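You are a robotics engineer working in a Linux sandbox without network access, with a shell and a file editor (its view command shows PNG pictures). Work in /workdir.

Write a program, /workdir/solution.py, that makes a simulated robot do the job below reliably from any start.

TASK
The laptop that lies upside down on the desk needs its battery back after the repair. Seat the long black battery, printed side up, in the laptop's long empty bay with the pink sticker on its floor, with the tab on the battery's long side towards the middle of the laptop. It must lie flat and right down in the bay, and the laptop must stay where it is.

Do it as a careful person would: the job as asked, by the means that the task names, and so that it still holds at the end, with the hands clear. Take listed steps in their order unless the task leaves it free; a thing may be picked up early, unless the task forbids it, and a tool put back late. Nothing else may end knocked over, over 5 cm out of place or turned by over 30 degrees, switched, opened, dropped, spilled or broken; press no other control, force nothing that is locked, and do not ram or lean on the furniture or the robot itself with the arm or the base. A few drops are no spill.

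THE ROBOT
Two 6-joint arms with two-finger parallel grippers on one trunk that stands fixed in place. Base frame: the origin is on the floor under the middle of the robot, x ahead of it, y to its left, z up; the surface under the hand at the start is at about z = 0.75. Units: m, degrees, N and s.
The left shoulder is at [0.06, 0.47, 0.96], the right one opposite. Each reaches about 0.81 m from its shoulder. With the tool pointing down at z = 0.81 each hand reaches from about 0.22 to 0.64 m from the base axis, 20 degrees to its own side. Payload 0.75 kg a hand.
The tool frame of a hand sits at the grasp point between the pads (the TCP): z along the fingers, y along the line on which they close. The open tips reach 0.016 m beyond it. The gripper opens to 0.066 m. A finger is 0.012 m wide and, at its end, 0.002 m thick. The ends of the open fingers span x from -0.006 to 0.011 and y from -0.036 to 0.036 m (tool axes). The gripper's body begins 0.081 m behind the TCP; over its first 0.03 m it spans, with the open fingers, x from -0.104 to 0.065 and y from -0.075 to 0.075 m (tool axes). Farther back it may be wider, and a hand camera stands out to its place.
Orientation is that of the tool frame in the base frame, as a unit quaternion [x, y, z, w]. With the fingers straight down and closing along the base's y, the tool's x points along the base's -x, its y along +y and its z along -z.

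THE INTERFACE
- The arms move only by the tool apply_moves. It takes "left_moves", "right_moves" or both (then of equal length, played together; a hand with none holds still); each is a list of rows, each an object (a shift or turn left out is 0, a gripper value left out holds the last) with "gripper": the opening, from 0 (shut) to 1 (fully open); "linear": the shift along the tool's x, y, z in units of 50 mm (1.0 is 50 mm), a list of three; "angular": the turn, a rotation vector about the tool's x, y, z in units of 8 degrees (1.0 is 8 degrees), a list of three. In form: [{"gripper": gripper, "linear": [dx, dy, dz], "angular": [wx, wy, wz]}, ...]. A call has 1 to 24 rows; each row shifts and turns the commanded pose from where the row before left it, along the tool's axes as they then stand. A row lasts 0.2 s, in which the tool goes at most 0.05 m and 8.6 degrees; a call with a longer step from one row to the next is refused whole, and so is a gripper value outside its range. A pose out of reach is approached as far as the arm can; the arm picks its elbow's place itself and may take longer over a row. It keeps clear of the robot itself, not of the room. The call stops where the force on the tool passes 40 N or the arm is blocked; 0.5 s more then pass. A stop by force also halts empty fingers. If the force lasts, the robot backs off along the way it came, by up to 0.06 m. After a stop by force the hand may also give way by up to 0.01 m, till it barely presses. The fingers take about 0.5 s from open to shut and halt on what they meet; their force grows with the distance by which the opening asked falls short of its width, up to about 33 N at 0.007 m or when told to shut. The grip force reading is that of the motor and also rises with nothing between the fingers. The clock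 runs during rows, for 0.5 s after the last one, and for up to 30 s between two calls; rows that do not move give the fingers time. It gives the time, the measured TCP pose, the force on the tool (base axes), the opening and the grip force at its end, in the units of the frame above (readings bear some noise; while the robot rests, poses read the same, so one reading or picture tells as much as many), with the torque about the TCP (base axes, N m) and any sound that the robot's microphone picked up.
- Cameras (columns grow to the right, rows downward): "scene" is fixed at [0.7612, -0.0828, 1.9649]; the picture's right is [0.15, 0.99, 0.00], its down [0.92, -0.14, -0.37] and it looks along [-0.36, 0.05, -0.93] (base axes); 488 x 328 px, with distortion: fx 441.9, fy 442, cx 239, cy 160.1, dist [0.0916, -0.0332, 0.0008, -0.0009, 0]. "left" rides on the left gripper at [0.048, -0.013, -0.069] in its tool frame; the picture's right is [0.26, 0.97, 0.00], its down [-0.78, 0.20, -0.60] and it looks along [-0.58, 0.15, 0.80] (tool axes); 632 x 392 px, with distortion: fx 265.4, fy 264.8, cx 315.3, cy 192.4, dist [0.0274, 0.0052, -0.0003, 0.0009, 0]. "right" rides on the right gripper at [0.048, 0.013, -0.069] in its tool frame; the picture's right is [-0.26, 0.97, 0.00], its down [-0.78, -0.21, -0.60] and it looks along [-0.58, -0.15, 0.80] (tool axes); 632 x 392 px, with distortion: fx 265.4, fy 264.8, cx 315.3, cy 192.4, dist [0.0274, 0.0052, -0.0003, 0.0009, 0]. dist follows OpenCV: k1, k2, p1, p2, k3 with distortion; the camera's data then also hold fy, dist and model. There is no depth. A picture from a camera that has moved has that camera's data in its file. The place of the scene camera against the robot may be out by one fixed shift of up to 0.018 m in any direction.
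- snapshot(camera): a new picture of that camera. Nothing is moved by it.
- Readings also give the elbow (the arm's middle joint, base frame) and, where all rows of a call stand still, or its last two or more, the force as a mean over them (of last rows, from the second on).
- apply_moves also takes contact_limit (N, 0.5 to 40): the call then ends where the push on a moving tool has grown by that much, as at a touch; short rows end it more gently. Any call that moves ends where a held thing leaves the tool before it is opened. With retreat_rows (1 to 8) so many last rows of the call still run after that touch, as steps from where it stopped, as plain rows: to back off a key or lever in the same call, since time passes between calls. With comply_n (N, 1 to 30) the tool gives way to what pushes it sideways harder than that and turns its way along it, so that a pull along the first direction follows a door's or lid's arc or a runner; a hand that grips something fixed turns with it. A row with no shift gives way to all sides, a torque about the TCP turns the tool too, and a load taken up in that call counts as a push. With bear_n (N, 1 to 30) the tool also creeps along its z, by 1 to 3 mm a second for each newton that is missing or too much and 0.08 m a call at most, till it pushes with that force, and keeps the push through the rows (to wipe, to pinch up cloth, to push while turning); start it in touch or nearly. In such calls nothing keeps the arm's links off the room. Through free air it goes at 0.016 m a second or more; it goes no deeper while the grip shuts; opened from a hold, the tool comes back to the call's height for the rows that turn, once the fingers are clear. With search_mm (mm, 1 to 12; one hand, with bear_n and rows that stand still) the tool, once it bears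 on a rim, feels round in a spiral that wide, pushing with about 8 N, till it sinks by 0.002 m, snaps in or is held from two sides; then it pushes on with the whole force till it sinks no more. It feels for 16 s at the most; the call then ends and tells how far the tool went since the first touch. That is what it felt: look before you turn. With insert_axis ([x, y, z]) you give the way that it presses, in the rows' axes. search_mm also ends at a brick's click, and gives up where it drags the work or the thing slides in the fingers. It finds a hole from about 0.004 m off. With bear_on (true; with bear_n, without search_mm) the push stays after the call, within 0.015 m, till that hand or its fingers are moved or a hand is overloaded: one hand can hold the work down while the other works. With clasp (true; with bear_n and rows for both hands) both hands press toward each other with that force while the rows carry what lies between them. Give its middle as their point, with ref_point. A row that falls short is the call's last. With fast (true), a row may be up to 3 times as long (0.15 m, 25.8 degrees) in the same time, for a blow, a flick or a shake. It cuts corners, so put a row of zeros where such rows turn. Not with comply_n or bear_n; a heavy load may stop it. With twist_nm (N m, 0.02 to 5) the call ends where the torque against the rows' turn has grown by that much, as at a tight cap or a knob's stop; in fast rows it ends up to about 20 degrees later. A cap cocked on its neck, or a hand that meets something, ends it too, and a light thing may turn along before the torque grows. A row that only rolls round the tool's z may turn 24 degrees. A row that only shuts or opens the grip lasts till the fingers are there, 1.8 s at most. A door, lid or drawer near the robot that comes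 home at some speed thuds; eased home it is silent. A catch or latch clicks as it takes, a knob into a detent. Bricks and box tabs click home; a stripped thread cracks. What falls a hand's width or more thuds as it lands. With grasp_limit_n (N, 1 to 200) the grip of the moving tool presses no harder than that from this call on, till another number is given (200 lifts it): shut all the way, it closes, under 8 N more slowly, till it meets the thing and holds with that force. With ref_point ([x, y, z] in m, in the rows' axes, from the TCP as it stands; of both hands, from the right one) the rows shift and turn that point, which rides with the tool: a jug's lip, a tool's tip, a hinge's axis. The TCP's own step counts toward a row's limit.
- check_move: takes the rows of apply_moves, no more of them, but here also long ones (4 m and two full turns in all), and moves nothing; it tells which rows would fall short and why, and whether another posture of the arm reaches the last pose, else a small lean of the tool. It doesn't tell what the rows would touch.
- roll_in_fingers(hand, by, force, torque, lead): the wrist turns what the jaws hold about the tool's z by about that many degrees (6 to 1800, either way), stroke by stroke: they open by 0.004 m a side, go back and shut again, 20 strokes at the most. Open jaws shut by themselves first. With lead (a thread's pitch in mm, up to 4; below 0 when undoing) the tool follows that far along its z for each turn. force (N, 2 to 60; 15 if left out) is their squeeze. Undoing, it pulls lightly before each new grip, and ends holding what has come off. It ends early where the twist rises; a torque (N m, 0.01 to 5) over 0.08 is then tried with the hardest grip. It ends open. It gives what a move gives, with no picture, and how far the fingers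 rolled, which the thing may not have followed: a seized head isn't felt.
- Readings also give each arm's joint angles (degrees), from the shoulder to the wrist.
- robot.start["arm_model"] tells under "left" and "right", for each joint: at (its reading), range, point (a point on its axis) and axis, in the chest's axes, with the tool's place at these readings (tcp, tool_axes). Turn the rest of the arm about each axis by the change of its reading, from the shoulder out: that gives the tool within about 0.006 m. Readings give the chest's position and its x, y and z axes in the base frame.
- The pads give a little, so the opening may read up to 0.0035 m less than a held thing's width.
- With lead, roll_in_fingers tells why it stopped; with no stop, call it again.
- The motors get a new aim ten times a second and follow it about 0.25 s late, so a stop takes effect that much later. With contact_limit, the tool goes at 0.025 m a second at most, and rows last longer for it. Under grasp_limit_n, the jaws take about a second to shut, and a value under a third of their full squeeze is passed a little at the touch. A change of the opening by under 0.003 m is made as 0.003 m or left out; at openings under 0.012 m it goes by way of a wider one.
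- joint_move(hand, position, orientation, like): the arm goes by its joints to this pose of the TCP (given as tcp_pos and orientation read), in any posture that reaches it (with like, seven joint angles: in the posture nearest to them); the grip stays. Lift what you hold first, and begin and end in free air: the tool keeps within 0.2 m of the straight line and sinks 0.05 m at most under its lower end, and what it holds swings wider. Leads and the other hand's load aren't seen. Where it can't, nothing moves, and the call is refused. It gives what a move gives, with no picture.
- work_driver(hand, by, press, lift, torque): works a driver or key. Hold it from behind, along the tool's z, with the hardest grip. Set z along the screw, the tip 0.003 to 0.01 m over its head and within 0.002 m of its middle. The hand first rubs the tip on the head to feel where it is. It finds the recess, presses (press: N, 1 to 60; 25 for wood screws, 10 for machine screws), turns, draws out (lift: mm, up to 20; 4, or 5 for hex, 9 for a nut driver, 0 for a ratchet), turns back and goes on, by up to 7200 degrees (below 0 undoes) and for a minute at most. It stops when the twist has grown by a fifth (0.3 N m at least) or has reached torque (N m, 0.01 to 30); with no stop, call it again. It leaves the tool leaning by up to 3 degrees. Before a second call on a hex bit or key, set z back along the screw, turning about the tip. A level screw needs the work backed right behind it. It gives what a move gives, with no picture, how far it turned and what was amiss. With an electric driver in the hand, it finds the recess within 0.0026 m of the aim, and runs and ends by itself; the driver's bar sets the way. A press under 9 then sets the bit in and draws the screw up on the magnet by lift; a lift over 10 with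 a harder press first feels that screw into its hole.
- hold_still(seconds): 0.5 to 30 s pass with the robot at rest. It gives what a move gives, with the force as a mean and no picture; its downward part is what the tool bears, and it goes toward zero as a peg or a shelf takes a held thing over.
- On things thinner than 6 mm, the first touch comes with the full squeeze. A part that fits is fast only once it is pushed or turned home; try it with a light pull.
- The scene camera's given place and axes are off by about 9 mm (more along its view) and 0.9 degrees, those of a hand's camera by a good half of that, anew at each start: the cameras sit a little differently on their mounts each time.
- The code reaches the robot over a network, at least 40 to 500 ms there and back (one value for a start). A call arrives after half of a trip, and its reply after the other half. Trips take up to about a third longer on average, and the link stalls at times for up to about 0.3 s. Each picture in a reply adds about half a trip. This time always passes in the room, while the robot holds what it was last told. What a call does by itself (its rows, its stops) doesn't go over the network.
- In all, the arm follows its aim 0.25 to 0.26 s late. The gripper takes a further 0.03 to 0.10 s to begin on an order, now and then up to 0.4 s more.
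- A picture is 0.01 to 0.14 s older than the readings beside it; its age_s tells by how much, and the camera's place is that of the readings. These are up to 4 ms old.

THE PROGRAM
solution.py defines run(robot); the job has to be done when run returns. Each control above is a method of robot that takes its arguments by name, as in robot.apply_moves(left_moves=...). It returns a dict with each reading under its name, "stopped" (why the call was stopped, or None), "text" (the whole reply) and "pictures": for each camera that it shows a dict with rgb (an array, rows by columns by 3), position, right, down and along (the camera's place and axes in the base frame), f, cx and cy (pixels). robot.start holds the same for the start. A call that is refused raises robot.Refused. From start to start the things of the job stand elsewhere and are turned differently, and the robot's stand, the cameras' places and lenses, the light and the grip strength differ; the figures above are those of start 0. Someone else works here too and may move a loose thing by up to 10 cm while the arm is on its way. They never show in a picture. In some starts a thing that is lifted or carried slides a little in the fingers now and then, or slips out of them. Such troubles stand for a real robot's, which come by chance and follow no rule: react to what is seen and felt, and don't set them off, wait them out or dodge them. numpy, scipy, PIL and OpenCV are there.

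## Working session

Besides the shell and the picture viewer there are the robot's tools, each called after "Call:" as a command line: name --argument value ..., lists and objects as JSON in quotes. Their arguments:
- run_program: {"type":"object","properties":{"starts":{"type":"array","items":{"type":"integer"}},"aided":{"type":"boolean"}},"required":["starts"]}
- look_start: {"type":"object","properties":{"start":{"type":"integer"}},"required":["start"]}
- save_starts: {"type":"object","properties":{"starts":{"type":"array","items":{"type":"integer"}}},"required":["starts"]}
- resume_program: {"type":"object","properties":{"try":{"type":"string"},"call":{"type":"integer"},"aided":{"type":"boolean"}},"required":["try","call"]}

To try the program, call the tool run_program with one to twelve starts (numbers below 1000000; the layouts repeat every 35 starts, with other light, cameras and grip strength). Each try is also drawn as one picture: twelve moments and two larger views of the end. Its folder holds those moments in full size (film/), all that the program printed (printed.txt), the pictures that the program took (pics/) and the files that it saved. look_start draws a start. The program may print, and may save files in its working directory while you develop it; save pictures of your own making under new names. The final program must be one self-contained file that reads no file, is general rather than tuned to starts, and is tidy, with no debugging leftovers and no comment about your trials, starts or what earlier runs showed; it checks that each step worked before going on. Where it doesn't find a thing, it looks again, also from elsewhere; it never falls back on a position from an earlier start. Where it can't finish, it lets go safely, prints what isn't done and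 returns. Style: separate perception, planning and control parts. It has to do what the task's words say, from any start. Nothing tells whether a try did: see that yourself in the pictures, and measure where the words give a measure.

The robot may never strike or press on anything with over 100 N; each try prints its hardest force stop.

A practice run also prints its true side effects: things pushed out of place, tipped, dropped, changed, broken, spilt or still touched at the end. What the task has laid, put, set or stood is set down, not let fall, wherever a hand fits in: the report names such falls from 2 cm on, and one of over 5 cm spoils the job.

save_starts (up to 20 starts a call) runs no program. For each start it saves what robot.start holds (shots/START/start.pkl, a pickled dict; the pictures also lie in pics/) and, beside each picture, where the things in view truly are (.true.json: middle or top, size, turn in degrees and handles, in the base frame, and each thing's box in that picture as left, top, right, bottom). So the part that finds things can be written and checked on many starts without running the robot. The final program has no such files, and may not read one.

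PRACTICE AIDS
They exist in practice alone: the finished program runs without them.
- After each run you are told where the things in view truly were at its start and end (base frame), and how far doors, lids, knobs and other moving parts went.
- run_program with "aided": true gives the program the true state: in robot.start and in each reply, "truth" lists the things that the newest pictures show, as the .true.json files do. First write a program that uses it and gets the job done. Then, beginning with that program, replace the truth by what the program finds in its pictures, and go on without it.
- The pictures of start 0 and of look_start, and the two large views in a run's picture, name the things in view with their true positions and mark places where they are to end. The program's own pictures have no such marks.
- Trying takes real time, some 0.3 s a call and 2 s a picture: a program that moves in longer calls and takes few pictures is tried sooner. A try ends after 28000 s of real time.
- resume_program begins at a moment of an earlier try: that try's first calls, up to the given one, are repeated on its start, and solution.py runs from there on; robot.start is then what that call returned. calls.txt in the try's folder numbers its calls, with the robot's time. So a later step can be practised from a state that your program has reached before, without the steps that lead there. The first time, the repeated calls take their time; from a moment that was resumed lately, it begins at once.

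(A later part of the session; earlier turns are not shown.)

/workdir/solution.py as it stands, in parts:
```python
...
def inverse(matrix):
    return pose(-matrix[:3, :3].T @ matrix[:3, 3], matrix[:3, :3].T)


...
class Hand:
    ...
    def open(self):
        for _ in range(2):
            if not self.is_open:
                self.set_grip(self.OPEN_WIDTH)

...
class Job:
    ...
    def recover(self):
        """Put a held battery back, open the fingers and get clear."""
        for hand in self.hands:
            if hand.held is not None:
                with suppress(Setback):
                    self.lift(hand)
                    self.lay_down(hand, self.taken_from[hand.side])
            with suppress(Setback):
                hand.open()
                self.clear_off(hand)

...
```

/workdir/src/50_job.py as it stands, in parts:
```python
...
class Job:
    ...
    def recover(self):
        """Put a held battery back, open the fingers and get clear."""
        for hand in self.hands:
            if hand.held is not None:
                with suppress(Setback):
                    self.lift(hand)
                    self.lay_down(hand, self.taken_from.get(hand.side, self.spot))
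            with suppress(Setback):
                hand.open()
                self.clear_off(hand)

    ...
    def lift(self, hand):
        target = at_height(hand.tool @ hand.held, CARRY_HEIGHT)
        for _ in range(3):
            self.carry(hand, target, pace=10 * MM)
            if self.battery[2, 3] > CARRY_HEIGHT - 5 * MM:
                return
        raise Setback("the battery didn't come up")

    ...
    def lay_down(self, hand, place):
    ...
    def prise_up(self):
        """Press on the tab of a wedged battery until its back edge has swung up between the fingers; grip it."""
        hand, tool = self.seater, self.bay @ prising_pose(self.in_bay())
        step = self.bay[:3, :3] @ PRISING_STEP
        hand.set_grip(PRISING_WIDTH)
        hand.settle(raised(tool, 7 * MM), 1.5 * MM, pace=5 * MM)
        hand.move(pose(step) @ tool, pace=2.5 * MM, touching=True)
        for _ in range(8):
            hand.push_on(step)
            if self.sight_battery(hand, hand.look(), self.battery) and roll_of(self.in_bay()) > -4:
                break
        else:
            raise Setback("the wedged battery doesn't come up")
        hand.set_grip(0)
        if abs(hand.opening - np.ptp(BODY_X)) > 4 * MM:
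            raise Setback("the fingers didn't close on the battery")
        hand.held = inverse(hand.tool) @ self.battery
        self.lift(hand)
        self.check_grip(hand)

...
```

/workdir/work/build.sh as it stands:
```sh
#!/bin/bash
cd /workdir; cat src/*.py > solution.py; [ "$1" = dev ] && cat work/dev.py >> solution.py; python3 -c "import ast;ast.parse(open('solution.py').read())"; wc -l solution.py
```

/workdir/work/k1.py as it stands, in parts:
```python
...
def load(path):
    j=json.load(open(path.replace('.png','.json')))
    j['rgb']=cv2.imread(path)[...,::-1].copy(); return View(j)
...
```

```bash
cd /workdir; cat src/20_perception.py
```

```text
# =============================================================================
# Perception
# =============================================================================

class View:
    """One picture with its lens and the camera's pose as the robot reports it."""
    _ray_tables = {}

    def __init__(self, picture):
        self.rgb = np.asarray(picture["rgb"], np.uint8)
        self.grey = cv2.GaussianBlur(self.rgb.astype(np.float32).mean(2) / 255, (0, 0), 0.6)
        self.focal = float(picture["f"])
        self.lens = np.array([[self.focal, 0, picture["cx"]],
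                              [0, picture.get("fy", self.focal), picture["cy"]], [0, 0, 1.0]])
        self.distortion = np.array(picture.get("dist", np.zeros(5)), float)
        axes = np.column_stack([picture["right"], picture["down"], picture["along"]])
        self.pose = pose(picture["position"], Rotation.from_matrix(axes).as_matrix())
        self.clear = np.ones(self.grey.shape, np.uint8)         # 0 where something is known to be in the way

    def project(self, points):
        """Pixels of points given in the camera's frame."""
        depth = np.maximum(points[..., 2], 1e-4)
        x, y = points[..., 0] / depth, points[..., 1] / depth
        k1, k2, p1, p2, k3 = self.distortion
        r2 = np.minimum(x * x + y * y, 2.5)
        radial = 1 + r2 * (k1 + r2 * (k2 + r2 * k3))
        u = x * radial + 2 * p1 * x * y + p2 * (r2 + 2 * x * x)
        v = y * radial + 2 * p2 * x * y + p1 * (r2 + 2 * y * y)
        return np.stack([u, v], -1) * self.lens.diagonal()[:2] + self.lens[:2, 2]

    def rays(self):
        """The direction of each pixel in the camera's frame, with unit depth."""
        key = (self.grey.shape, self.lens.tobytes(), self.distortion.tobytes())
        if key not in self._ray_tables:
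            pixels = np.indices(self.grey.shape)[::-1].reshape(2, -1).T.astype(float)
            flat = cv2.undistortPoints(pixels[:, None], self.lens, self.distortion)[:, 0]
            table = np.column_stack([flat, np.ones(len(flat))]).astype(np.float32)
            self._ray_tables[key] = table.reshape(*self.grey.shape, 3)
        return self._ray_tables[key]

    def sample(self, image, points):
        """Values of `image` at points given in the camera's frame; 0 outside the picture."""
        pixels = np.clip(self.project(points), -1e4, 1e4).astype(np.float32)
        return cv2.remap(image, pixels[..., 0], pixels[..., 1], cv2.INTER_LINEAR)

    def region(self, points, margin):
        """Mask of the convex outline of points given in the camera's frame, grown by `margin` pixels."""
        pixels = np.clip(self.project(points[points[:, 2] > 0.005]), -5e3, 5e3).astype(np.int32)
        mask = np.zeros_like(self.clear)
        if len(pixels) > 2:
            outline = cv2.convexHull(pixels)
            cv2.fillConvexPoly(mask, outline, 1)
            cv2.polylines(mask, [outline], True, 1, 2 * margin + 1)
        return mask > 0


# ----- The hand in its own camera --------------------------------------------

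def finger_outlines(opening):
    outline = FINGER_OUTLINE + (0, opening / 2, 0)
    return outline, outline * (1, -1, 1)


def hide_fingers(view, tool_in_camera, opening, margin):
    for outer, tip, other_tip, inner in finger_outlines(opening):
        wedge = np.array([tip, other_tip, tip + 2.2 * (outer - tip), other_tip + 2.4 * (inner - other_tip)])
        view.clear[view.region(transform(tool_in_camera, wedge), margin)] = 0


def edge_directions(view):
    """A structure tensor for each pixel that saturates, so faint edges count as well."""
    logarithm = cv2.GaussianBlur(np.log(view.rgb.astype(np.float32) + 12), (0, 0), 1.0)
    gx, gy = (cv2.Sobel(logarithm, cv2.CV_32F, *order) / 8 for order in ((1, 0), (0, 1)))
    tensor = np.dstack([(gx * gx).sum(2), (gx * gy).sum(2), (gy * gy).sum(2)])
    return tensor / (tensor[..., :1] + tensor[..., 2:] + 0.04 ** 2)


def locate_fingers(views, nominal, opening):
    """The tool's true pose in the hand camera, from the fingers' outlines in these views."""
    view, points, ahead = views[0], [], []
    for outline in finger_outlines(opening):
        for start, end, count in zip(outline, outline[1:], (14, 5, 14)):
            shares = (np.arange(count)[:, None] + 0.7) / (count + 0.4)
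            points.append(start + shares * (end - start))
            ahead.append(start + (shares + 0.01) * (end - start))
    points, ahead = transform(nominal, np.vstack(points)), transform(nominal, np.vstack(ahead))
    along = view.project(ahead) - view.project(points)
    tx, ty = (along / np.linalg.norm(along, axis=1, keepdims=True)).T
    across = 1.5 * np.column_stack([ty * ty, -2 * tx * ty, tx * tx]) - (0.5, 0, 0.5)
    edges = np.mean([edge_directions(each) for each in views], axis=0)
    shift = np.zeros(3)
    for blur, reach, step in ((2.5, 18 * MM, 1.2 * MM), (1.0, 1.8 * MM, 0.3 * MM)):
        steps = np.arange(-reach, reach + step / 2, step)
        shifts = shift + box_corners(steps, steps, steps)
        found = view.sample(cv2.GaussianBlur(edges, (0, 0), blur), points + shifts[:, None])
        shift = shifts[(found * across).sum((1, 2)).argmax()]
    return pose(shift) @ nominal


# ----- Rough search on the desk's plane --------------------------------------

def plane_grid(xs, ys, z, pitch):
    x, y = np.meshgrid(np.arange(*xs, pitch), np.arange(*ys, pitch), indexing="ij")
    return np.dstack([x, y, np.full_like(x, z)])


def composite(model, hits, blur):
    """Shade, known share and visible point, from where the lines of sight hit each layer."""
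    look, seen = np.zeros((*hits[0].shape[:2], 2), np.float32), hits[0].copy()
    for layer, points in zip(model.layers, hits):
        drawn = layer.sample(points, blur)
        look += drawn[..., 2:] * (drawn[..., :2] - look)
        covered = drawn[..., 2] > 0.5
        seen[covered] = points[covered]
    return look[..., 0], look[..., 1], seen


def drawing_of(model, pitch, margin=0):
    """The model's window as seen from straight above."""
    grid = plane_grid(*(np.add(span, (-margin, margin)) for span in model.window), 0, pitch)
    return composite(model, [grid] * len(model.layers), 0.6 * pitch)[0].copy()


def softened(view, point, pitch):
    """The picture, blurred to suit a grid of this pitch around a point in the base frame."""
    footprint = np.linalg.norm(view.pose[:3, 3] - point) / view.focal
    return cv2.GaussianBlur(view.grey, (0, 0), max(0.3, 0.5 * pitch / footprint))


def rectified(view, image, plane):
    """The picture on a grid of points in the base frame, with what is hidden filled in from around it."""
    points = transform(inverse(view.pose), plane)
    shade, clear = np.moveaxis(view.sample(np.dstack([image, view.clear]), points), 2, 0)
    clear = (clear > 0.99).astype(np.float32)
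    fill = cv2.blur(shade * clear, (31, 31)) / (cv2.blur(clear, (31, 31)) + 1e-3)
    return np.where(clear, shade, fill)


def search_plane(view, model, centre, radius, pitch, count, lift=0):
    """The likeliest flat poses of a thing around `centre` (x, y), `lift` above the desk.

    Returns (score, pose) pairs, best first.
    """
    height, template = model.height + lift, drawing_of(model, pitch)
    half = radius + np.linalg.norm(np.abs(model.window).max(1))
    plane = plane_grid((centre[0] - half, centre[0] + half), (centre[1] - half, centre[1] + half), height, pitch)
    top_view = rectified(view, softened(view, (*centre, height), pitch), plane)

    peaks = []
    for yaw in range(0, 360, 4):
        rotation = turn("z", yaw)[:2, :2]
        xs, ys = (np.array(span) + (-radius, radius) for span in model.window)
        corner = (rotation @ (xs[0], ys[0]) + half) / pitch
        size = (int(np.ptp(ys) / pitch), int(np.ptp(xs) / pitch))
        turned = cv2.warpAffine(top_view, np.column_stack([rotation[::-1, ::-1], corner[::-1]]), size,
                                flags=cv2.INTER_LINEAR | cv2.WARP_INVERSE_MAP)
        scores = contrast_match(turned, template)
        for _ in range(count):
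            _, score, _, (column, row) = cv2.minMaxLoc(scores)
            x, y = centre + rotation @ (np.array([row, column]) * pitch - radius)
            peaks.append((score, flat_pose(x, y, height, yaw)))
            cv2.circle(scores, (column, row), int(0.04 / pitch), -1, -1)

    best = []
    for score, found in sorted(peaks, key=lambda pair: -pair[0]):
        gaps = [difference(found, other) for _, other in best]
        if all(np.linalg.norm(gap[:2]) > 0.04 or abs(gap[5]) > 1 for gap in gaps):
            best.append((score, found))
            if len(best) == count:
                break
    return best


def search_leaning(view, rough, roll, radius=0.045, pitch=1.5 * MM):
    """The best score and pose near `rough` for a battery that is rolled so far and may have one end up."""
    template, image = drawing_of(BATTERY, pitch), softened(view, rough[:3, 3], pitch)
    grid = plane_grid(*(np.add(span, (-radius, radius)) for span in BATTERY.window), 0, pitch).astype(np.float32)
    peaks = []
    for lift, yaw, slope in product((0, 0.016, 0.032), range(-18, 19, 6), range(-12, 13, 6)):
        plane = at_height(rough @ turn("z", yaw), BATTERY.height + lift) @ turn("x", slope) @ turn("y", roll)
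        scores = contrast_match(rectified(view, image, transform(plane, grid)), template)
        _, score, _, (column, row) = cv2.minMaxLoc(scores)
        peaks.append((score, plane @ pose((row * pitch - radius, column * pitch - radius, 0))))
    return max(peaks, key=lambda pair: pair[0])


def best_first(found, least_score):
    return [each for score, each in sorted(found, key=lambda pair: -pair[0]) if score > least_score]


def contrast_match(image, template):
    """Normalised correlation that also wants the picture to have a fair part of the template's contrast."""
    rows, columns = template.shape
    product = cv2.matchTemplate(image, template - template.mean(), cv2.TM_CCORR) / template.size
    mean, square = (cv2.blur(each, (columns, rows), anchor=(0, 0))[:product.shape[0], :product.shape[1]]
                    for each in (image, image * image))
    return product / (template.std() * np.sqrt(np.maximum(square - mean * mean, 0) + 0.1 * template.var()))


# ----- Exact pose: draw the model, match it patch by patch, solve -------------

def render(view, model, in_camera):
    camera = inverse(in_camera).astype(np.float32)
    rays = view.rays() @ camera[:3, :3].T
    descent = np.minimum(rays[..., 2:], -0.05)
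    hits = [camera[:3, 3] + rays * ((layer.z - camera[2, 3]) / descent) for layer in model.layers]
    shade, known, seen = composite(model, hits, 0.45 * np.linalg.norm(camera[:3, 3]) / view.focal)
    steep = rays[..., 2] < -0.3 * np.linalg.norm(rays, axis=2)
    return cv2.GaussianBlur(shade, (0, 0), 0.6), (known > 0.9) & steep & (view.clear > 0), seen


def match_patches(view, model, in_camera, reach):
    """Model points, the pixels where they are found, the weights of those, and how many were tried."""
    shade, usable, seen = render(view, model, in_camera)
    gy, gx = np.gradient(shade)
    inner = cv2.erode(usable.astype(np.uint8), np.ones((3, 3)))
    slope = np.dstack([gx, gy]) * inner[..., None]
    energy = (slope ** 2).sum(2)
    size = 21 if reach < 8 else 31
    stride = 14 if reach < 8 else 16
    grey = cv2.copyMakeBorder(view.grey, *[reach] * 4, cv2.BORDER_REPLICATE)
    points, pixels, weights, tried = [], [], [], 0
    for row in range(0, shade.shape[0] - size, stride):
        for column in range(0, shade.shape[1] - size, stride):
            patch = np.s_[row:row + size, column:column + size]
            if energy[patch].sum() < 0.05 or usable[patch].mean() < 0.5:
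                continue
            tried += 1
            scores = cv2.matchTemplate(grey[row:row + size + 2 * reach, column:column + size + 2 * reach],
                                       shade[patch], cv2.TM_CCOEFF_NORMED, mask=usable[patch].astype(np.uint8))
            score, shift = peak_of(np.nan_to_num(scores, nan=0, posinf=0, neginf=0))
            if score < 0.65:
                continue
            gradients = slope[patch].reshape(-1, 2)
            strengths, directions = np.linalg.eigh(gradients.T @ gradients)
            firmness = np.sqrt(np.maximum(strengths / strengths[1] - 0.08, 0) * min(1, strengths[1] / 0.3))
            point = (seen[patch] * energy[patch][..., None]).sum((0, 1)) / energy[patch].sum()
            points.append(point)
            pixels.append(view.project(transform(in_camera, point)) + shift)
            weights.append(score ** 2 * firmness[:, None] * directions.T)
    return np.array(points), np.array(pixels), np.array(weights), tried


def peak_of(scores):
    """Height of the best score and its offset from the middle, to a fraction of a pixel."""
    reach = len(scores) // 2
    offsets = np.indices(scores.shape) - reach
    nearest = scores - 0.02 * (offsets ** 2).sum(0) / reach ** 2
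    row, column = np.unravel_index(nearest.argmax(), scores.shape)
    if not (0 < row < 2 * reach and 0 < column < 2 * reach):
        return 0.0, np.zeros(2)
    s = scores[row - 1:row + 2, column - 1:column + 2]
    mixed = (s[0, 0] + s[2, 2] - s[0, 2] - s[2, 0]) / 4
    curvature = -np.array([[s[1, 0] - 2 * s[1, 1] + s[1, 2], mixed], [mixed, s[0, 1] - 2 * s[1, 1] + s[2, 1]]])
    rise = np.array([s[1, 2] - s[1, 0], s[2, 1] - s[0, 1]]) / 2
    fraction = np.linalg.pinv(curvature, 0.05) @ rise
    return s[1, 1], np.array([column, row]) - reach + np.clip(fraction, -1, 1)


def solve_pose(view, start, prior, points, pixels, weights, reach):
    """The pose that best explains the matches, ignoring stray ones, and each match's miss in pixels."""
    def misses(in_camera):
        return np.einsum("nij,nj->ni", weights, view.project(transform(in_camera, points)) - pixels)

    prior_weight = np.diag(1 / np.array([0.03, 0.03, 0.02, 0.08, 0.08, 0.2]) ** 2)
    in_camera = start
    for scale in np.geomspace(reach, max(0.25, reach / 10), 10):
        miss = misses(in_camera)
        jacobian = np.dstack([misses(in_camera @ twist_pose(1e-6 * axis)) - miss for axis in np.eye(6)]) / 1e-6
        trust = 1 / (1 + (miss ** 2).sum(1) / scale ** 2) ** 2 / scale ** 2
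        drift = difference(inverse(prior) @ in_camera, np.eye(4))
        normal = np.einsum("n,nij,nik->jk", trust, jacobian, jacobian) + prior_weight
        pull = np.einsum("n,nij,ni->j", trust, jacobian, miss) + prior_weight @ drift
        in_camera = in_camera @ twist_pose(-np.linalg.solve(normal, pull))
    return in_camera, np.linalg.norm(misses(in_camera), axis=1)


def fit_model(view, model, guess, reaches=(16, 10, 4, 3)):
    """Refine a guess of the thing's pose in the camera; None if the picture doesn't bear it out."""
    in_camera = guess
    for reach in reaches:
        points, pixels, weights, tried = match_patches(view, model, in_camera, reach)
        if len(points) < model.least_marks:
            return None
        in_camera, miss = solve_pose(view, in_camera, guess, points, pixels, weights, reach)
    return in_camera if (miss < 0.5).sum() >= max(model.least_marks, 0.58 * tried) else None


def first_fit(view, model, guesses, **options):
    fits = (fit_model(view, model, guess, **options) for guess in guesses)
    return next((fit for fit in fits if fit is not None), None)


def recentre(view, model, in_camera, radius=0.02):
    """The pose, slid in its plane to where the drawing as a whole matches; patches alone confuse rows of holes."""
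    points = transform(in_camera, plane_grid(*model.window, 0, MM))
    seen = view.sample(softened(view, (view.pose @ in_camera)[:3, 3], 1.4 * MM), points)
    scores = np.nan_to_num(cv2.matchTemplate(drawing_of(model, MM, radius), seen, cv2.TM_CCOEFF_NORMED,
                                             mask=view.sample(view.clear, points)))
    row, column = np.unravel_index(scores.argmax(), scores.shape)
    return in_camera @ pose((radius - row * MM, radius - column * MM, 0))


def find_bay(view, guess):
    """The bay's pose in the camera, if it is at or near `guess` (base frame); else None."""
    def guesses():
        yield recentre(view, LAPTOP, to_camera @ guess)
        yield to_camera @ guess
        for rough in best_first(search_plane(view, LAPTOP, guess[:2, 3], 0.14, 2 * MM, 2), 0.5):
            yield to_camera @ rough

    to_camera = inverse(view.pose)
    return first_fit(view, LAPTOP, guesses())


def find_loose(view, guess):
    """The battery's pose in the camera, if it lies near `guess`, flat or leaning on something; else None."""
    def likeness(fit):
        seen, pitch = view.pose @ fit, 0.7 * MM
        face = rectified(view, softened(view, seen[:3, 3], pitch), transform(seen, plane_grid(*BATTERY.window, 0, pitch)))
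        return contrast_match(face, drawing_of(BATTERY, pitch)).item()

    roughs = [guess] + [rough for lift in (0, LAPTOP_HEIGHT)
                        for _, rough in search_plane(view, BATTERY, guess[:2, 3], 0.14, 1.5 * MM, 2, lift)]
    guesses = best_first((search_leaning(view, *each) for each in product(roughs, range(-36, 37, 18))), 0.4)
    fits = (fit_model(view, BATTERY, inverse(view.pose) @ each) for each in [guess] + guesses[:15])
    return max((fit for fit in fits if fit is not None), key=likeness, default=None)


def track_loose(view, guess):
    """As find_loose(), but quick where the battery still lies at `guess`."""
    fit = fit_model(view, BATTERY, inverse(view.pose) @ guess)
    return find_loose(view, guess) if fit is None else fit


def find_held(view, guess):
    """The battery's pose in the camera, between the fingers, where it may have slid or pivoted since `guess`."""
    fit = fit_model(view, BATTERY, guess, (10, 4, 3))
    if fit is None:
        pivoted = (guess @ turn("x", pivot) for pivot in (0, 10, -10, 20, -20))
        fit = first_fit(view, BATTERY, pivoted, reaches=(24, 16, 10, 4, 3))
    return fit


def find_knob(view, bay):
    """How far the lock's knob is slid open; None if it isn't seen.  It is faint, but redder than the shell."""
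    pitch, rim, slack = 0.25 * MM, 4 * MM, 3 * MM
    area = plane_grid(np.add(KNOB_X, (-rim - slack, LOCK_OPEN + rim + slack)), np.add(KNOB_Y, (-rim, rim)),
                      KNOB_HEIGHT, pitch)
    points = transform(inverse(view.pose) @ bay, area)
    redness = np.log(view.rgb.astype(np.float32) + 4) @ np.float32((1, -0.8, -0.2))
    strip = cv2.GaussianBlur(view.sample(redness, points), (0, 0), 0.5 * MM / pitch)
    knob = np.ones([round(np.ptp(span) / pitch) for span in (KNOB_X, KNOB_Y)], np.float32)
    scores = cv2.matchTemplate(strip, np.pad(knob, round(rim / pitch))[:, :strip.shape[1]], cv2.TM_CCOEFF_NORMED)
    if scores.max() < 0.4 or view.sample(view.clear, points).mean() < 0.9:
        return None
    return scores[:, 0].argmax() * pitch - slack


def hide_battery(view, in_camera, margin=3):
    for xs, ys, zs in ((BODY_X, BATTERY_Y, (-BATTERY_THICKNESS, 0)), (BATTERY_X, TAB_Y, TAB_Z)):
        view.clear[view.region(transform(in_camera, box_corners(xs, np.linspace(*ys, 12), zs)), margin)] = 0


def is_bare(view, spot):
    """Whether the desk shows no edge, its own or another thing's, where a battery at `spot` would lie."""
    pitch = 2 * MM
    area = plane_grid(np.add(BATTERY_X, (-0.015, 0.015)), np.add(BATTERY_Y, (-0.01, 0.01)), -BATTERY_THICKNESS, pitch)
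    points = transform(inverse(view.pose) @ spot, area)
    seen = cv2.erode(view.sample(view.clear, points), np.ones((3, 3))) > 0
    colour = view.sample(cv2.GaussianBlur(np.log(view.rgb.astype(np.float32) + 20), (0, 0), 1.5), points)
    steps = np.linalg.norm(np.gradient(colour, axis=(0, 1)), axis=0).max(2)
    return (steps[seen] > 0.12).sum() < 12
```

```bash
cd /workdir; cat work/dev.py; echo ------; cat work/exp13.py; echo ------; cat work/exp15.py; echo -----; cat work/sum.sh work/show.sh
```

```text
# ---- development wrapper (not part of the final program)
import pickle as _pk, sys as _sys, traceback as _tb, copy as _cp, os as _os, json as _js
np.set_printoptions(precision=1, suppress=True, linewidth=200)
_LOG = open('dev.txt', 'w'); _REC = []; _ST = {}; _J = []
def _p(*a): print(*a, file=_LOG, flush=True)
def _tw(d): return np.r_[d[:3] * 1e3, np.degrees(d[3:])]
def _t(T): return _tw(difference(T, np.eye(4)))
class _Robot:
    def __init__(s, r): s._r = r; s.start = r.start; s.Refused = r.Refused; s.n = 0
    def __getattr__(s, k):
        f = getattr(s._r, k)
        def g(**kw):
            out = f(**kw); s.n += 1
            if out.get('stopped'): _p('   STOPPED', out['stopped'])
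            if k != 'snapshot':
                for l in out['text'].split('\n'):
                    if not l.startswith(('left', 'right', 'chest', 'time')): _p('   NOTE', l[:300])
            if 'truth' in out and k == 'snapshot':
                _p('   truth', [(t['name'][-7:], t['centre'], t['yaw'], t['tilt']) for t in out['truth'] if t['name'] in ('laptop', 'laptop battery')])
            return out
        return g
def _wrap(cls, name, after=None, before=None):
    f = getattr(cls, name)
    def g(s, *a, **k):
        st = before(s, *a, **k) if before else None
        out = f(s, *a, **k)
        if after: after(s, out, st, *a, **k)
        return out
    setattr(cls, name, g)
_HK = ('aim', 'lag', 'misreading', 'held', 'mount', 'read', 'reading'); _JK = ('bay', 'battery', 'taken_from', 'spot')
def _save(n):
    if not _J: return
    j = _J[0]
    hs = [{k: getattr(h, k) for k in _HK} for h in j.hands]
    for h in hs: h['lag'] = vars(h['lag']); h['reading'] = {k: v for k, v in h['reading'].items() if k != 'pictures'}
    _ST[n] = _cp.deepcopy((hs, {k: getattr(j, k) for k in _JK}))
def _moved(s, o, st, t, *a, **k):
    j = _J[0]
    extra = ('tips', transform(inverse(j.bay) @ s.tool, FINGERTIPS) * 1e3) if j.bay is not None and s is j.seater and s.held is None and np.linalg.norm(s.tool[:3, 3] - j.bay[:3, 3]) < 0.08 else ()
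    _p(f' #{s.robot.n} {s.side[0]} to', t[:3, 3] * 1e3, 'miss', _tw(difference(s.tool, t)), 'F', s.reading[s.side + '_ft_force'], 'lag', np.degrees(list(s.lag.shoulder.values())), np.degrees(s.lag.joints[[0, 2, 3, 4, 5]]), 't', s.reading['time'], *extra); _save(s.robot.n)
_wrap(Job, '__init__', lambda s, *a: _J.append(s))
_wrap(Hand, 'move', _moved)
_wrap(Hand, 'set_grip', lambda s, o, st, g: (_p(f' #{s.robot.n} grip', round(g * 1e3), s.opening, s.reading[s.side + '_gripper_force']), _save(s.robot.n)))
_wrap(Hand, 'look', lambda s, o, st, *a, **k: _REC.append((s.robot.n, s.side, o.rgb, o.lens, o.distortion, o.pose.copy(), s.mount.copy(), s.opening)))
_wrap(Job, 'sight_battery', lambda s, o, st, h, *a, **k: _p(f' #{s.robot.n} bat', o, *((s.battery[:3, 3] * 1e3, round(yaw_of(s.battery), 1), round(tilt_of(s.battery), 1)) if o else ()), 'misread', _tw(h.misreading)[2:5], 'mount', (h.mount - h.nominal_mount)[:3, 3] * 1e3))
_wrap(Job, 'check_grip', lambda s, o, st, h: _p(f' #{s.robot.n} held', _t(h.held @ SEATING_GRIP), h.opening))
_wrap(Job, 'sight_bay', lambda s, o, st, h, v: _p('   BAY', o, s.bay[:3, 3] * 1e3, round(yaw_of(s.bay), 1), *(() if s.seater.held is None else ('ENTRY', _t(inverse(entry_pose(0)) @ inverse(s.bay) @ s.seater.tool @ s.seater.held), np.array(entry_error(inverse(s.bay) @ s.seater.tool @ s.seater.held)) * 1e3))))
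_wrap(Job, 'inspect', lambda s, o, st: _p('   INSPECT', _t(s.in_bay()), transform(s.in_bay(), UNDERSIDE)[:, 2] * 1e3))
_wrap(Job, 'sight_knob', lambda s, o, st: _p('   KNOB', round(o * 1e3, 1)))
_wrap(Hand, 'push_on', lambda s, o, st, *a, **k: (_p(f' #{s.robot.n} push_on', s.reading[s.side + '_ft_force'], transform(inverse(_J[0].bay) @ s.tool, FINGERTIPS) * 1e3), _save(s.robot.n)))
for _n in ('slide_lock', 'find_laptop', 'find_battery', 'pick_up', 'relay', 'hook_in', 'push_home', 'recover', 'push_along', 'prise_up', 'press', 'pull', 'lay_down', 'choose_spot'):
    _wrap(Job, _n, before=lambda s, *a, _n=_n, **k: _p('==', _n))
_fit0 = fit_model; _mp0 = match_patches; _sp0 = solve_pose; _last = [0, 0]
def match_patches(*a):
    o = _mp0(*a); _last[1] = o[3]; return o
def solve_pose(*a):
    o = _sp0(*a); _last[0] = int((o[1] < 0.5).sum()); return o
def fit_model(view, model, guess, *a, **k):
    _last[0] = 0; f = _fit0(view, model, guess, *a, **k)
    _p('     fit', 'B' if model is BATTERY else 'L', _last[0], round(_last[0] / max(_last[1], 1), 2), None if f is None else _t(inverse(guess) @ f)); return f
_bare0 = is_bare
def is_bare(view, spot):
    o = _bare0(view, spot); _p('   BARE', o, spot[:3, 3] * 1e3); _ST['spot'] = (len(_REC) - 1, spot, view.clear); return o
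_S0 = Setback.__init__
Setback.__init__ = lambda s, *a: (_S0(s, *a), _p('!! SETBACK', *a))[0]
_run0 = run
def _resumed(robot, name, call):
    start, states = _pk.load(open(f'/workdir/runs/{name}/state.pkl', 'rb'))
    robot.start = start; robot.n = call; job = Job(robot)
    hs, js = states[call]
    for h, d in zip(job.hands, hs):
        lag = d.pop('lag'); vars(h).update(d); vars(h.lag).update(lag)
    vars(job).update(js); job.taken_from = job.taken_from if isinstance(job.taken_from, dict) else {'left': job.taken_from}; job.seater = job.hands[0]; job.first_views = None
    return job
def run(robot):
    r = _Robot(robot)
    try:
        if 'experiment' in globals(): experiment(r)
        else: _run0(r)
    except Exception: _p(_tb.format_exc()); raise
    finally: _pk.dump(_REC, open('rec.pkl', 'wb')); _pk.dump((r.start, _ST), open('state.pkl', 'wb'))
------
# drop harness: the seating hand lets go on its way (as a slip would), then the job has to recover
import random as _rnd
def _harness(r, drops):
    job=Job(r); job.find_laptop(); job.slide_lock(LOCK_OPEN)
    todo=list(drops)
    ferry0=Job.ferry
    def ferry(s,hand,goal):
        if hand is s.seater and todo and over_laptop(goal[:3,3],s.bay,-0.015):
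            d=todo.pop(0)
            if isinstance(d,float):
                W=route(s.battery,goal,s.bay)
                if len(W)<3:
                    W=route(s.spot,goal,s.bay)
                    s.carry(hand,W[1],pace=20*MM)
                else: s.carry(hand,W[0],pace=20*MM)
                T=pose(d*(W[1]-W[0])[:3,3])@W[0]
            elif d[0]=='lay':
                T=at_height(s.bay@flat_pose(d[1]*MM,d[2]*MM,0,d[3]),BATTERY.height)
                s.carry(hand,at_height(T,CARRY_HEIGHT)); s.carry(hand,at_height(T,CARRY_HEIGHT)); s.carry(hand,raised(T,8*MM)); s.carry(hand,raised(T,-3*MM),touching=True)
                _p('== LAY',d,_t(s.in_bay())); hand.set_grip(0.06); hand.move(raised(hand.tool,0.04)); s.battery=T; raise Setback('laid on purpose')
            else:
                ferry0(s,hand,goal); T=at_height(s.bay@flat_pose(d[0]*MM,d[1]*MM,0,d[2]),CARRY_HEIGHT)
                s.carry(hand,T); s.sight_bay(hand,s.check_grip(hand)); s.battery=hand.tool@hand.held
                T=at_height(s.bay@flat_pose(d[0]*MM,d[1]*MM,0,d[2]),CARRY_HEIGHT)
            s.carry(hand,T); s.sight_bay(hand,s.check_grip(hand)); s.battery=hand.tool@hand.held if hand.held is not None else s.battery
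            _p('== DROP',d,_t(s.in_bay())); hand.open(); raise Setback('dropped on purpose')
        ferry0(s,hand,goal)
    Job.ferry=ferry
    fb0=Job.find_battery
    def fb(s):
        h=fb0(s); _p('== LIES',_t(s.in_bay())); return h
    Job.find_battery=fb
    _p('RESULT',job.persist(job.seat_battery,len(drops)+6))
    _p('RESULT',job.persist(lambda: job.slide_lock(LOCK_SHUT),3)); job.park(job.seater)
------
def experiment(r):
    _rnd.seed(int(r.start['left_tcp_pos'][0]*1e4)); U=_rnd.uniform
    _harness(r,[('lay',-84,round(U(-60,20)),round(U(-2,2))),(round(U(-12,12)),round(U(-25,-8)),round(U(-4,4))),(round(U(-12,12)),round(U(5,15)),round(U(-4,4))),(round(U(-10,10)),round(U(-5,5)),round(U(8,20))*_rnd.choice((-1,1))),(round(U(6,14)),0,0)])
-----
#!/bin/bash
# short summary of runs: sum.sh 028
for d in /workdir/runs/$1_*; do echo "## $(basename $d): $(grep '^==\|SETBACK\|KNOB\|heard\|INSPECT\|STOPPED\|Traceback' $d/dev.txt | sed -e 's/^== find_battery/fb/; s/^== find_laptop/fl/; s/^== //; s/ *NOTE heard: /♪/; s/ *KNOB /K/; s/ *INSPECT \(\[[^]]*\]\).*/I\1/; s/  */ /g' | tr '\n' ' ') | $(tail -1 $d/printed.txt)"; done
#!/bin/bash
grep -v "fit B\|fit L\|stops so far\| bat True" /workdir/runs/$1*/dev.txt | sed -e "s/, ('laptop.*//; s/lag.* tips/tips/; s/lag .*//; s/^[^ ]*dev.txt://; s/BAY True \[[^]]*\] [-0-9.]*//" | grep -v '^ *$' | cut -c1-200
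```

```bash
cd /workdir; python3 - <<'E'
p='src/50_job.py'; s=open(p).read()
s=s.replace("self.lay_down(hand, self.taken_from.get(hand.side, self.spot))","self.lay_down(hand, self.taken_from[hand.side])")
s=s.replace("""        hand.held = inverse(hand.tool) @ self.battery
        self.lift(hand)""","""        hand.held = inverse(hand.tool) @ self.battery
        self.taken_from.setdefault(hand.side, self.battery)
        self.lift(hand)""")
open(p,'w').write(s)
E
work/build.sh dev; cat work/exp13.py work/exp15.py >> solution.py
```

```text
1722 solution.py
```

Call:
run_program --starts '[36,37,102]'

```text
start 36: the program ran to its end; ended at 417 s after 228 calls; force stops 0; side effects: none; picture: runs/038_start36/film.png
truly, at the start (base frame, m): laptop battery middle [0.462, -0.143, 0.759], turned -124.0 degrees; battery bay top [0.38, 0.128, 0.766], turned -90.0 degrees; case screw middle [0.356, 0.011, 0.777], turned -90.0 degrees; memory clip on the battery side middle [0.43, 0.17, 0.777], slid to 0.0 (shut 0.0, open 0.004); battery lock slider middle [0.411, 0.225, 0.777], slid to 0.0 (shut 0.0, open 0.006); blue memory module middle [0.465, 0.16, 0.775], turned -90.0 degrees; laptop middle [0.47, 0.168, 0.771], turned -90.0 degrees; laptop lid middle [0.47, 0.167, 0.754], turned to -0.0 degrees (shut 0.0, open 130.0); white antenna wire middle [0.524, 0.162, 0.782]; black antenna wire middle [0.528, 0.165, 0.782]; cross head screwdriver middle [0.474, -0.35, 0.758], turned -90.0 degrees; usb charger middle [0.654, -0.238, 0.764], turned 124.0 degrees; white usb plug middle [0.692, -0.213, 0.764], turned 124.0 degrees
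truly, at the end (base frame, m): laptop battery middle [0.385, 0.127, 0.775], turned -90.0 degrees; battery bay top [0.38, 0.127, 0.766], turned -90.0 degrees; cross head screwdriver middle [0.474, -0.35, 0.758], turned -90.0 degrees; battery lock slider middle [0.411, 0.225, 0.777], slid to 0.0 (shut 0.0, open 0.006); brown notebook cover middle [0.586, -0.435, 0.765], turned to -0.0 degrees (shut 0.0, open 180.0); brown notebook middle [0.586, -0.435, 0.761], turned -78.0 degrees; memory clip on the battery side middle [0.43, 0.17, 0.777], slid to 0.0 (shut 0.0, open 0.004); laptop middle [0.47, 0.167, 0.771], turned -90.0 degrees; blue memory module middle [0.465, 0.159, 0.775], turned -90.0 degrees; laptop lid middle [0.47, 0.167, 0.754], turned to -0.0 degrees (shut 0.0, open 130.0); white antenna wire middle [0.524, 0.162, 0.782]; black antenna wire middle [0.528, 0.165, 0.782]; green notebook cover middle [0.639, -0.485, 0.757], turned to -0.0 degrees (shut 0.0, open 180.0); green notebook middle [0.639, -0.485, 0.753], turned -94.0 degrees
truly, parts that move: memory clip on the battery side slides from 0 (shut) to 4 (open) mm: 0 at the start, 0 to 0 on the way, 0 at the end; battery lock slider slides from 0 (shut) to 6 (open) mm: 0 at the start, 0 to 6 on the way, 0 at the end; laptop lid turns from 0 (shut) to 130 (open) degrees: -0 at the start, -0 to -0 on the way, -0 at the end; brown notebook cover turns from 0 (shut) to 180 (open) degrees: -0 at the start, -0 to -0 on the way, -0 at the end; green notebook cover turns from 0 (shut) to 180 (open) degrees: -0 at the start, -0 to -0 on the way, -0 at the end; memory clip on the disk side slides from 0 (shut) to 4 (open) mm: 0 at the start, 0 to 0 on the way, 0 at the end
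Setback: laid on purpose.
Setback: dropped on purpose.
Setback: the fingers didn't close on the battery.
Setback: dropped on purpose.
Setback: dropped on purpose.
Setback: dropped on purpose.

start 37: the program ran to its end; ended at 383 s after 230 calls; force stops 0; side effects: none; picture: runs/038_start37/film.png
truly, at the start (base frame, m): laptop battery middle [0.433, -0.12, 0.759], turned 23.0 degrees; battery bay top [0.48, 0.128, 0.766], turned -90.0 degrees; battery lock slider middle [0.511, 0.225, 0.777], slid to 0.0 (shut 0.0, open 0.006); memory clip on the battery side middle [0.53, 0.17, 0.777], slid to 0.0 (shut 0.0, open 0.004); blue memory module middle [0.565, 0.16, 0.775], turned -90.0 degrees; laptop middle [0.57, 0.168, 0.771], turned -90.0 degrees; laptop lid middle [0.57, 0.167, 0.754], turned to -0.0 degrees (shut 0.0, open 130.0); cross head screwdriver middle [0.574, -0.35, 0.758], turned -90.0 degrees; white antenna wire middle [0.624, 0.162, 0.782]; black antenna wire middle [0.628, 0.165, 0.782]; usb charger middle [0.754, -0.238, 0.764], turned 124.0 degrees; white usb plug middle [0.792, -0.213, 0.764], turned 124.0 degrees
truly, at the end (base frame, m): laptop battery middle [0.486, 0.127, 0.775], turned -90.0 degrees; battery bay top [0.481, 0.127, 0.766], turned -90.0 degrees; battery lock slider middle [0.512, 0.225, 0.777], slid to -0.0 (shut 0.0, open 0.006); cross head screwdriver middle [0.574, -0.35, 0.758], turned -90.0 degrees; memory clip on the battery side middle [0.531, 0.17, 0.777], slid to 0.0 (shut 0.0, open 0.004); laptop middle [0.571, 0.167, 0.771], turned -90.0 degrees; blue memory module middle [0.566, 0.159, 0.775], turned -90.0 degrees; brown notebook cover middle [0.686, -0.435, 0.765],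 turned to -0.0 degrees (shut 0.0, open 180.0); brown notebook middle [0.686, -0.435, 0.761], turned -78.0 degrees; laptop lid middle [0.57, 0.167, 0.754], turned to -0.0 degrees (shut 0.0, open 130.0)
truly, parts that move: battery lock slider slides from 0 (shut) to 6 (open) mm: 0 at the start, 0 to 6 on the way, -0 at the end; memory clip on the battery side slides from 0 (shut) to 4 (open) mm: 0 at the start, 0 to 0 on the way, 0 at the end; laptop lid turns from 0 (shut) to 130 (open) degrees: -0 at the start, -0 to -0 on the way, -0 at the end; brown notebook cover turns from 0 (shut) to 180 (open) degrees: -0 at the start, -0 to -0 on the way, -0 at the end; memory clip on the disk side slides from 0 (shut) to 4 (open) mm: 0 at the start, 0 to 0 on the way, 0 at the end
Setback: laid on purpose.
Setback: dropped on purpose.
Setback: dropped on purpose.
Setback: dropped on purpose.
Setback: dropped on purpose.

start 102: the program ran to its end; ended at 366 s after 234 calls; force stops 1, the hardest at 40 N; side effects: none; picture: runs/038_start102/film.png
truly, at the start (base frame, m): laptop battery middle [0.42, -0.183, 0.759], turned -162.0 degrees; battery bay top [0.48, 0.128, 0.766], turned -90.0 degrees; battery lock slider middle [0.511, 0.225, 0.777], slid to 0.0 (shut 0.0, open 0.006); memory clip on the battery side middle [0.53, 0.17, 0.777], slid to 0.0 (shut 0.0, open 0.004); blue memory module middle [0.565, 0.16, 0.775], turned -90.0 degrees; laptop middle [0.57, 0.168, 0.771], turned -90.0 degrees; laptop lid middle [0.57, 0.167, 0.754], turned to -0.0 degrees (shut 0.0, open 130.0); white antenna wire middle [0.624, 0.162, 0.782]; black antenna wire middle [0.628, 0.165, 0.782]; cross head screwdriver middle [0.574, -0.35, 0.758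], turned -90.0 degrees
truly, at the end (base frame, m): laptop battery middle [0.485, 0.127, 0.775], turned -90.0 degrees; battery bay top [0.48, 0.127, 0.766], turned -90.0 degrees; battery lock slider middle [0.511, 0.225, 0.777], slid to -0.0 (shut 0.0, open 0.006); cross head screwdriver middle [0.574, -0.35, 0.758], turned -90.0 degrees; memory clip on the battery side middle [0.53, 0.17, 0.777], slid to 0.0 (shut 0.0, open 0.004); laptop middle [0.57, 0.167, 0.771], turned -90.0 degrees; blue memory module middle [0.565, 0.159, 0.775], turned -90.0 degrees; brown notebook cover middle [0.686, -0.435, 0.765], turned to -0.0 degrees (shut 0.0, open 180.0); laptop lid middle [0.57, 0.167, 0.754], turned to -0.0 degrees (shut 0.0, open 130.0); brown notebook middle [0.686, -0.435, 0.761], turned -78.0 degrees
truly, parts that move: battery lock slider slides from 0 (shut) to 6 (open) mm: 0 at the start, 0 to 6 on the way, -0 at the end; memory clip on the battery side slides from 0 (shut) to 4 (open) mm: 0 at the start, 0 to 0 on the way, 0 at the end; laptop lid turns from 0 (shut) to 130 (open) degrees: -0 at the start, -0 to -0 on the way, -0 at the end; brown notebook cover turns from 0 (shut) to 180 (open) degrees: -0 at the start, -0 to -0 on the way, -0 at the end; memory clip on the disk side slides from 0 (shut) to 4 (open) mm: 0 at the start, 0 to 0 on the way, 0 at the end; green notebook cover turns from 0 (shut) to 180 (open) degrees: -0 at the start, -0 to -0 on the way, -0 at the end
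Setback: laid on purpose.
Setback: dropped on purpose.
Setback: dropped on purpose.
Setback: dropped on purpose.
Setback: dropped on purpose.
```

```bash
cd /workdir; work/sum.sh 038 | cut -c1-2500
```

```text
## 038_start102: fl slide_lock K-0.3 ♪click K5.8 fb LIES [ -55.3 -312.1 -13. 0. -0. -72. ] relay choose_spot pick_up lay_down fb LIES [-101.4 -133.1 -13. -0. 0. -0.4] pick_up hook_in LAY ('lay', -84, -59, 2) [-82.9 -58.5 -13.1 0.1 -0.2 2.2] !! SETBACK laid on purpose recover fb LIES [-89.9 -57.6 -11.2 -0.3 0.5 2. ] pick_up hook_in  STOPPED stopped in row 1 (left hand): the force on the tool passed its limit at 40 N (the readings are from after the stop); the commanded pose is now the measured one DROP (10, -16, 3) [ 9.7 -17.5 29.9 -0.5 -0.1 3.1] !! SETBACK dropped on purpose recover fb LIES [ -0.3 -15.3 13. -5. 1. -0.1] pick_up hook_in DROP (-5, 9, 4) [-4.6 8.9 33.2 -0.6 0.2 4.1] !! SETBACK dropped on purpose recover fb LIES [-4.2 8.4 18.8 -0. 0.2 4. ] pick_up hook_in DROP (1, -4, -18) [ 2. -5.9 34.8 -0.5 -0.4 -18.3] !! SETBACK dropped on purpose recover fb LIES [ 0.9 -5.1 20.1 -0.9 -4.1 -18.3] pick_up hook_in DROP (8, 0, 0) [ 7.3 -0.4 30.6 0.1 -0.1 0.3] !! SETBACK dropped on purpose recover fb LIES [ 0.4 -0.1 9.5 -0.1 -27.6 0. ] push_home I[ 0.4 -0.2 9.4 -0.1 -27.8 0. ] prise_up hook_in I[-2.8 -0.7 8.4 -0.1 9.2 0.1] push_along I[ 1. 0.2 3.7 -0.1 0.4 -0. ] press ♪snap I[ 0.1 -0.2 3.6 0.2 0.4 0. ] slide_lock K6.0 ♪click ♪click K-0.3  | Setback: dropped on purpose.
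## 038_start36: fl slide_lock K-0.3 ♪click K5.8 fb LIES [ 89.8 -264.2 -13. 0. -0. -31.6] relay choose_spot pick_up lay_down fb LIES [-105.4 -137.1 -13. -0. -0. -2.9] pick_up hook_in LAY ('lay', -84, -18, 1) [-84.1 -18.2 -13.6 0.1 0.1 1.1] !! SETBACK laid on purpose recover fb LIES [-84.1 -17.6 -13. -0. 0. 1. ] pick_up hook_in DROP (5, -16, 1) [ 4.5 -17.8 31.2 0.3 -0.4 1.3] !! SETBACK dropped on purpose recover fb LIES [ -2.7 -15.1 18.4 -5.1 -22.4 1.1] push_home I[ -2.8 -15.1 18.2 -5. -22.7 1.1] prise_up !! SETBACK the fingers didn't close on the battery recover fb LIES [ -1.1 -15.2 13.1 -5.2 -0.2 -0.5] pick_up hook_in DROP (9, 8, -1) [ 8.8 10.1 31. 0.4 0.3 -0.7] !! SETBACK dropped on purpose recover fb LIES [ 8.8 10. 19.1 -0. 0.4 -1.1] pick_up hook_in DROP (6, 0, 18) [ 5.2 1.7 31.8 0.6 0.3 18.3] !! SETBACK dropped on purpose recover fb LIES [ 5.3 1.4 20.3 -0.3 -1.3 18.4] pick_up hook_in DROP (13, 0, 0) [11.6 0.4 30.7 0.7 0.2 -0.3] !! SETBACK dropped on purpose recover fb LIES [ -2.5 1.1 8.7 -0.5 -24.4 0. ] push_home I[ -2.6 0.9 9. -0.2 -24.3 0. ] prise_up hook_in I[-0.2 -0.7 3.6 -0.3 0.3 0.3] press ♪snap I[-0. -0.1 3.8 0.1 0.3 0.3] slide_lock K5.8 ♪click K-0.5  | Setback: dropped on purpose.
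## 038_start37: fl slide_lock K-0.3 ♪click K6.0 fb LIES [ -49. -255.5 -13. 0. -0. 107.3] relay choose_spot pick_up lay_down fb LIES [-106.2 -114.1 -13. -0. 0. 5.7] pick_up hook_in LAY ('lay', -84, 12, 0) [-84. 12.3 -12.6 -0.2 -0.1 0.1] !! SETBACK laid on purpose recover fb LIES [-84.4 12.6 -13. 0. -0. 0. ] pick_up hook_in DROP (-2, -8, -2) [-1.3 -8.2 32.5 0.2 -0. -2.1] !! SETBACK dropped on purpose recover fb LIES [ -5.1 -6.8 18.2 -4.4 -21.9 -3.5] push_home I[ -5.1 -6.9 17.9 -4.3 -21.8 -3.6] prise_up hook_in DROP (-2, 10, 3) [-3. 11.9 32.1 -0.2 0.3 3.1] !! SETBACK dropped on purpose recover fb LIES [-3. 12. 18.8 -0.2 0.1 3.1] pick_up hook_in DROP (-1, 2, 17) [-0.4 2. 34.8 0.1 0.1 17. ] !! SETBACK dropped on purpose recover fb LIES [-0.8 2. 19.9 -0.3 -1.5 16.9] pick_up hook_in DROP (10, 0, 0) [10.7 -0.5 34.5 0.3 -0. -0.2] !! SETBACK dropped on purpose recover fb LIES [ -2.6 -0.6 9.2 -0.3 -24.7 0.2] push_home I[ -2.7 -0.7 8.9 -0.1 -24.6 0.1] prise_up hook_in I[-2. 0.1 8.6 -0.2 9.5 -0.1] push_along I[ 0.9 0. 3.9 -0.2 0.8 -0. ] press ♪snap I[ 0. -0.1 3.8 0.1 0.5 0. ] slide_lock K5.8 ♪click K-0.3  | Setback: dropped on purpose.
```

```bash
cd /workdir; work/show.sh 038_start102 | grep -B22 -A8 STOPPED
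```

```text
== find_battery
 #79 l to [398.8 115.4 882.7] miss [ 1.5 -3.7  5.  -0.3 -0.8  0.3] F [17.1, -17.5, -0.1] 
 #81 l to [398.9  86.3 847.7] miss [-2.1  5.3 -2.9  0.6  0.8 -0.4] F [-14.1, 15.4, 0.8] 
== LIES [-89.9 -57.6 -11.2  -0.3   0.5   2. ]
== pick_up
 #83 l to [399.6  69.9 819.5] miss [-1.6  2.2 -1.3  0.4  0.5 -0.2] F [-14.1, 17.5, 2.3] 
 #85 l to [400.7  70.3 792.7] miss [ 2.  -3.8  3.2 -0.5 -0.5  0.1] F [-0.5, -0.3, 4.4] 
 #86 l to [400.7  70.3 792.7] miss [ 1.4 -3.1  1.8 -0.3 -0.4  0.1] F [16.5, -21.0, -6.4] 
 #87 l to [400.7  70.3 792.7] miss [ 0.3 -1.2  1.3 -0.2 -0.3  0.1] F [17.0, -21.2, -6.6] 
 #89 l to [400.1  70.3 792.7] miss [ 1.   0.1 -1.5 -0.  -0.1  0.1] F [-4.1, 4.2, 2.9] 
 #91 l to [400.2  70.4 772.7] miss [ 0.6 -0.1  0.6  0.1  0.  -0.3] F [2.0, -3.2, 5.0] 
 #93 grip 0 0.0559 33.3
 #94 l to [400.3  70.7 818. ] miss [-2.1  2.4 -6.4  0.3  0.5 -0. ] F [4.5, -5.8, -11.6] 
 #95 l to [400.3  70.7 818. ] miss [-1.5  2.8 -3.6  0.5  0.4 -0.1] F [0.1, 0.7, -12.4] 
 #96 held [ 0.5  0.1 -0.4 -0.2  0.  -0.2] 0.0559
== hook_in
 #97 l to [394.4  70.2 817.3] miss [ 2.  -1.8  3.7 -0.4 -0.3  0.3] F [15.0, -18.5, -8.9] 
 #98 l to [479.  122.2 817.3] miss [-2.7 -0.2 -0.6 -0.3  0.3  0.2] F [-22.2, 17.9, -1.7] 
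 #99 l to [483.2 124.4 817.3] miss [-1.  -0.4 -0.2  0.2  0.3 -0.7] F [-23.5, 18.3, -1.5] 
 #100 l to [500.  108.2 817.3] miss [-0.4  1.  -0.6  0.3  0.3 -0.2] F [-14.3, 12.0, 0.0] 
 #101 held [ 0.5  0.2 -0.4 -0.2  0.  -0.2] 0.0559
    ENTRY [ 10.2 -18.4  12.3   0.2 -10.1   2.9] [20.9 17.3 13.3 14.8]
   STOPPED stopped in row 1 (left hand): the force on the tool passed its limit at 40 N (the readings are from after the stop); the commanded pose is now the measured one
   NOTE stopped in row 1 (left hand): the force on the tool passed its limit at 40 N (the readings are from after the stop); the commanded pose is now the measured one
 #103 l to [498.8 110.5 817.3] miss [-0.6 -0.2 -3.2  0.1 -0.1  0.1] F [25.0, -21.7, -8.6] 
 #104 held [ 0.5  0.2 -0.4 -0.2  0.  -0.2] 0.0559
    ENTRY [  9.7 -17.5  10.1  -0.8 -10.1   3.1] [20.4 16.5 10.9 12.8]
== DROP (10, -16, 3) [  9.7 -17.5  29.9  -0.5  -0.1   3.1]
 #105 grip 66 0.0657 0.0
!! SETBACK dropped on purpose
== recover
```

```bash
cd /workdir; work/build.sh dev; python3 - <<'E'
import json,glob
for s in range(35):
    f=sorted(glob.glob(f'shots/{s}/pics/*scene*.true.json'))[0]
    t=json.load(open(f))
    t=t if isinstance(t,list) else t.get('truth',t)
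    d={x['name']:x for x in t}
    b=d.get('laptop battery'); l=d.get('laptop')
    print(s, b and (b['centre'][:2], b['yaw']), l and l['centre'][:2])
E
```

```text
1722 solution.pyTraceback (most recent call last):
  File "<stdin>", line 6, in <module>
TypeError: string indices must be integers, not 'str'
```

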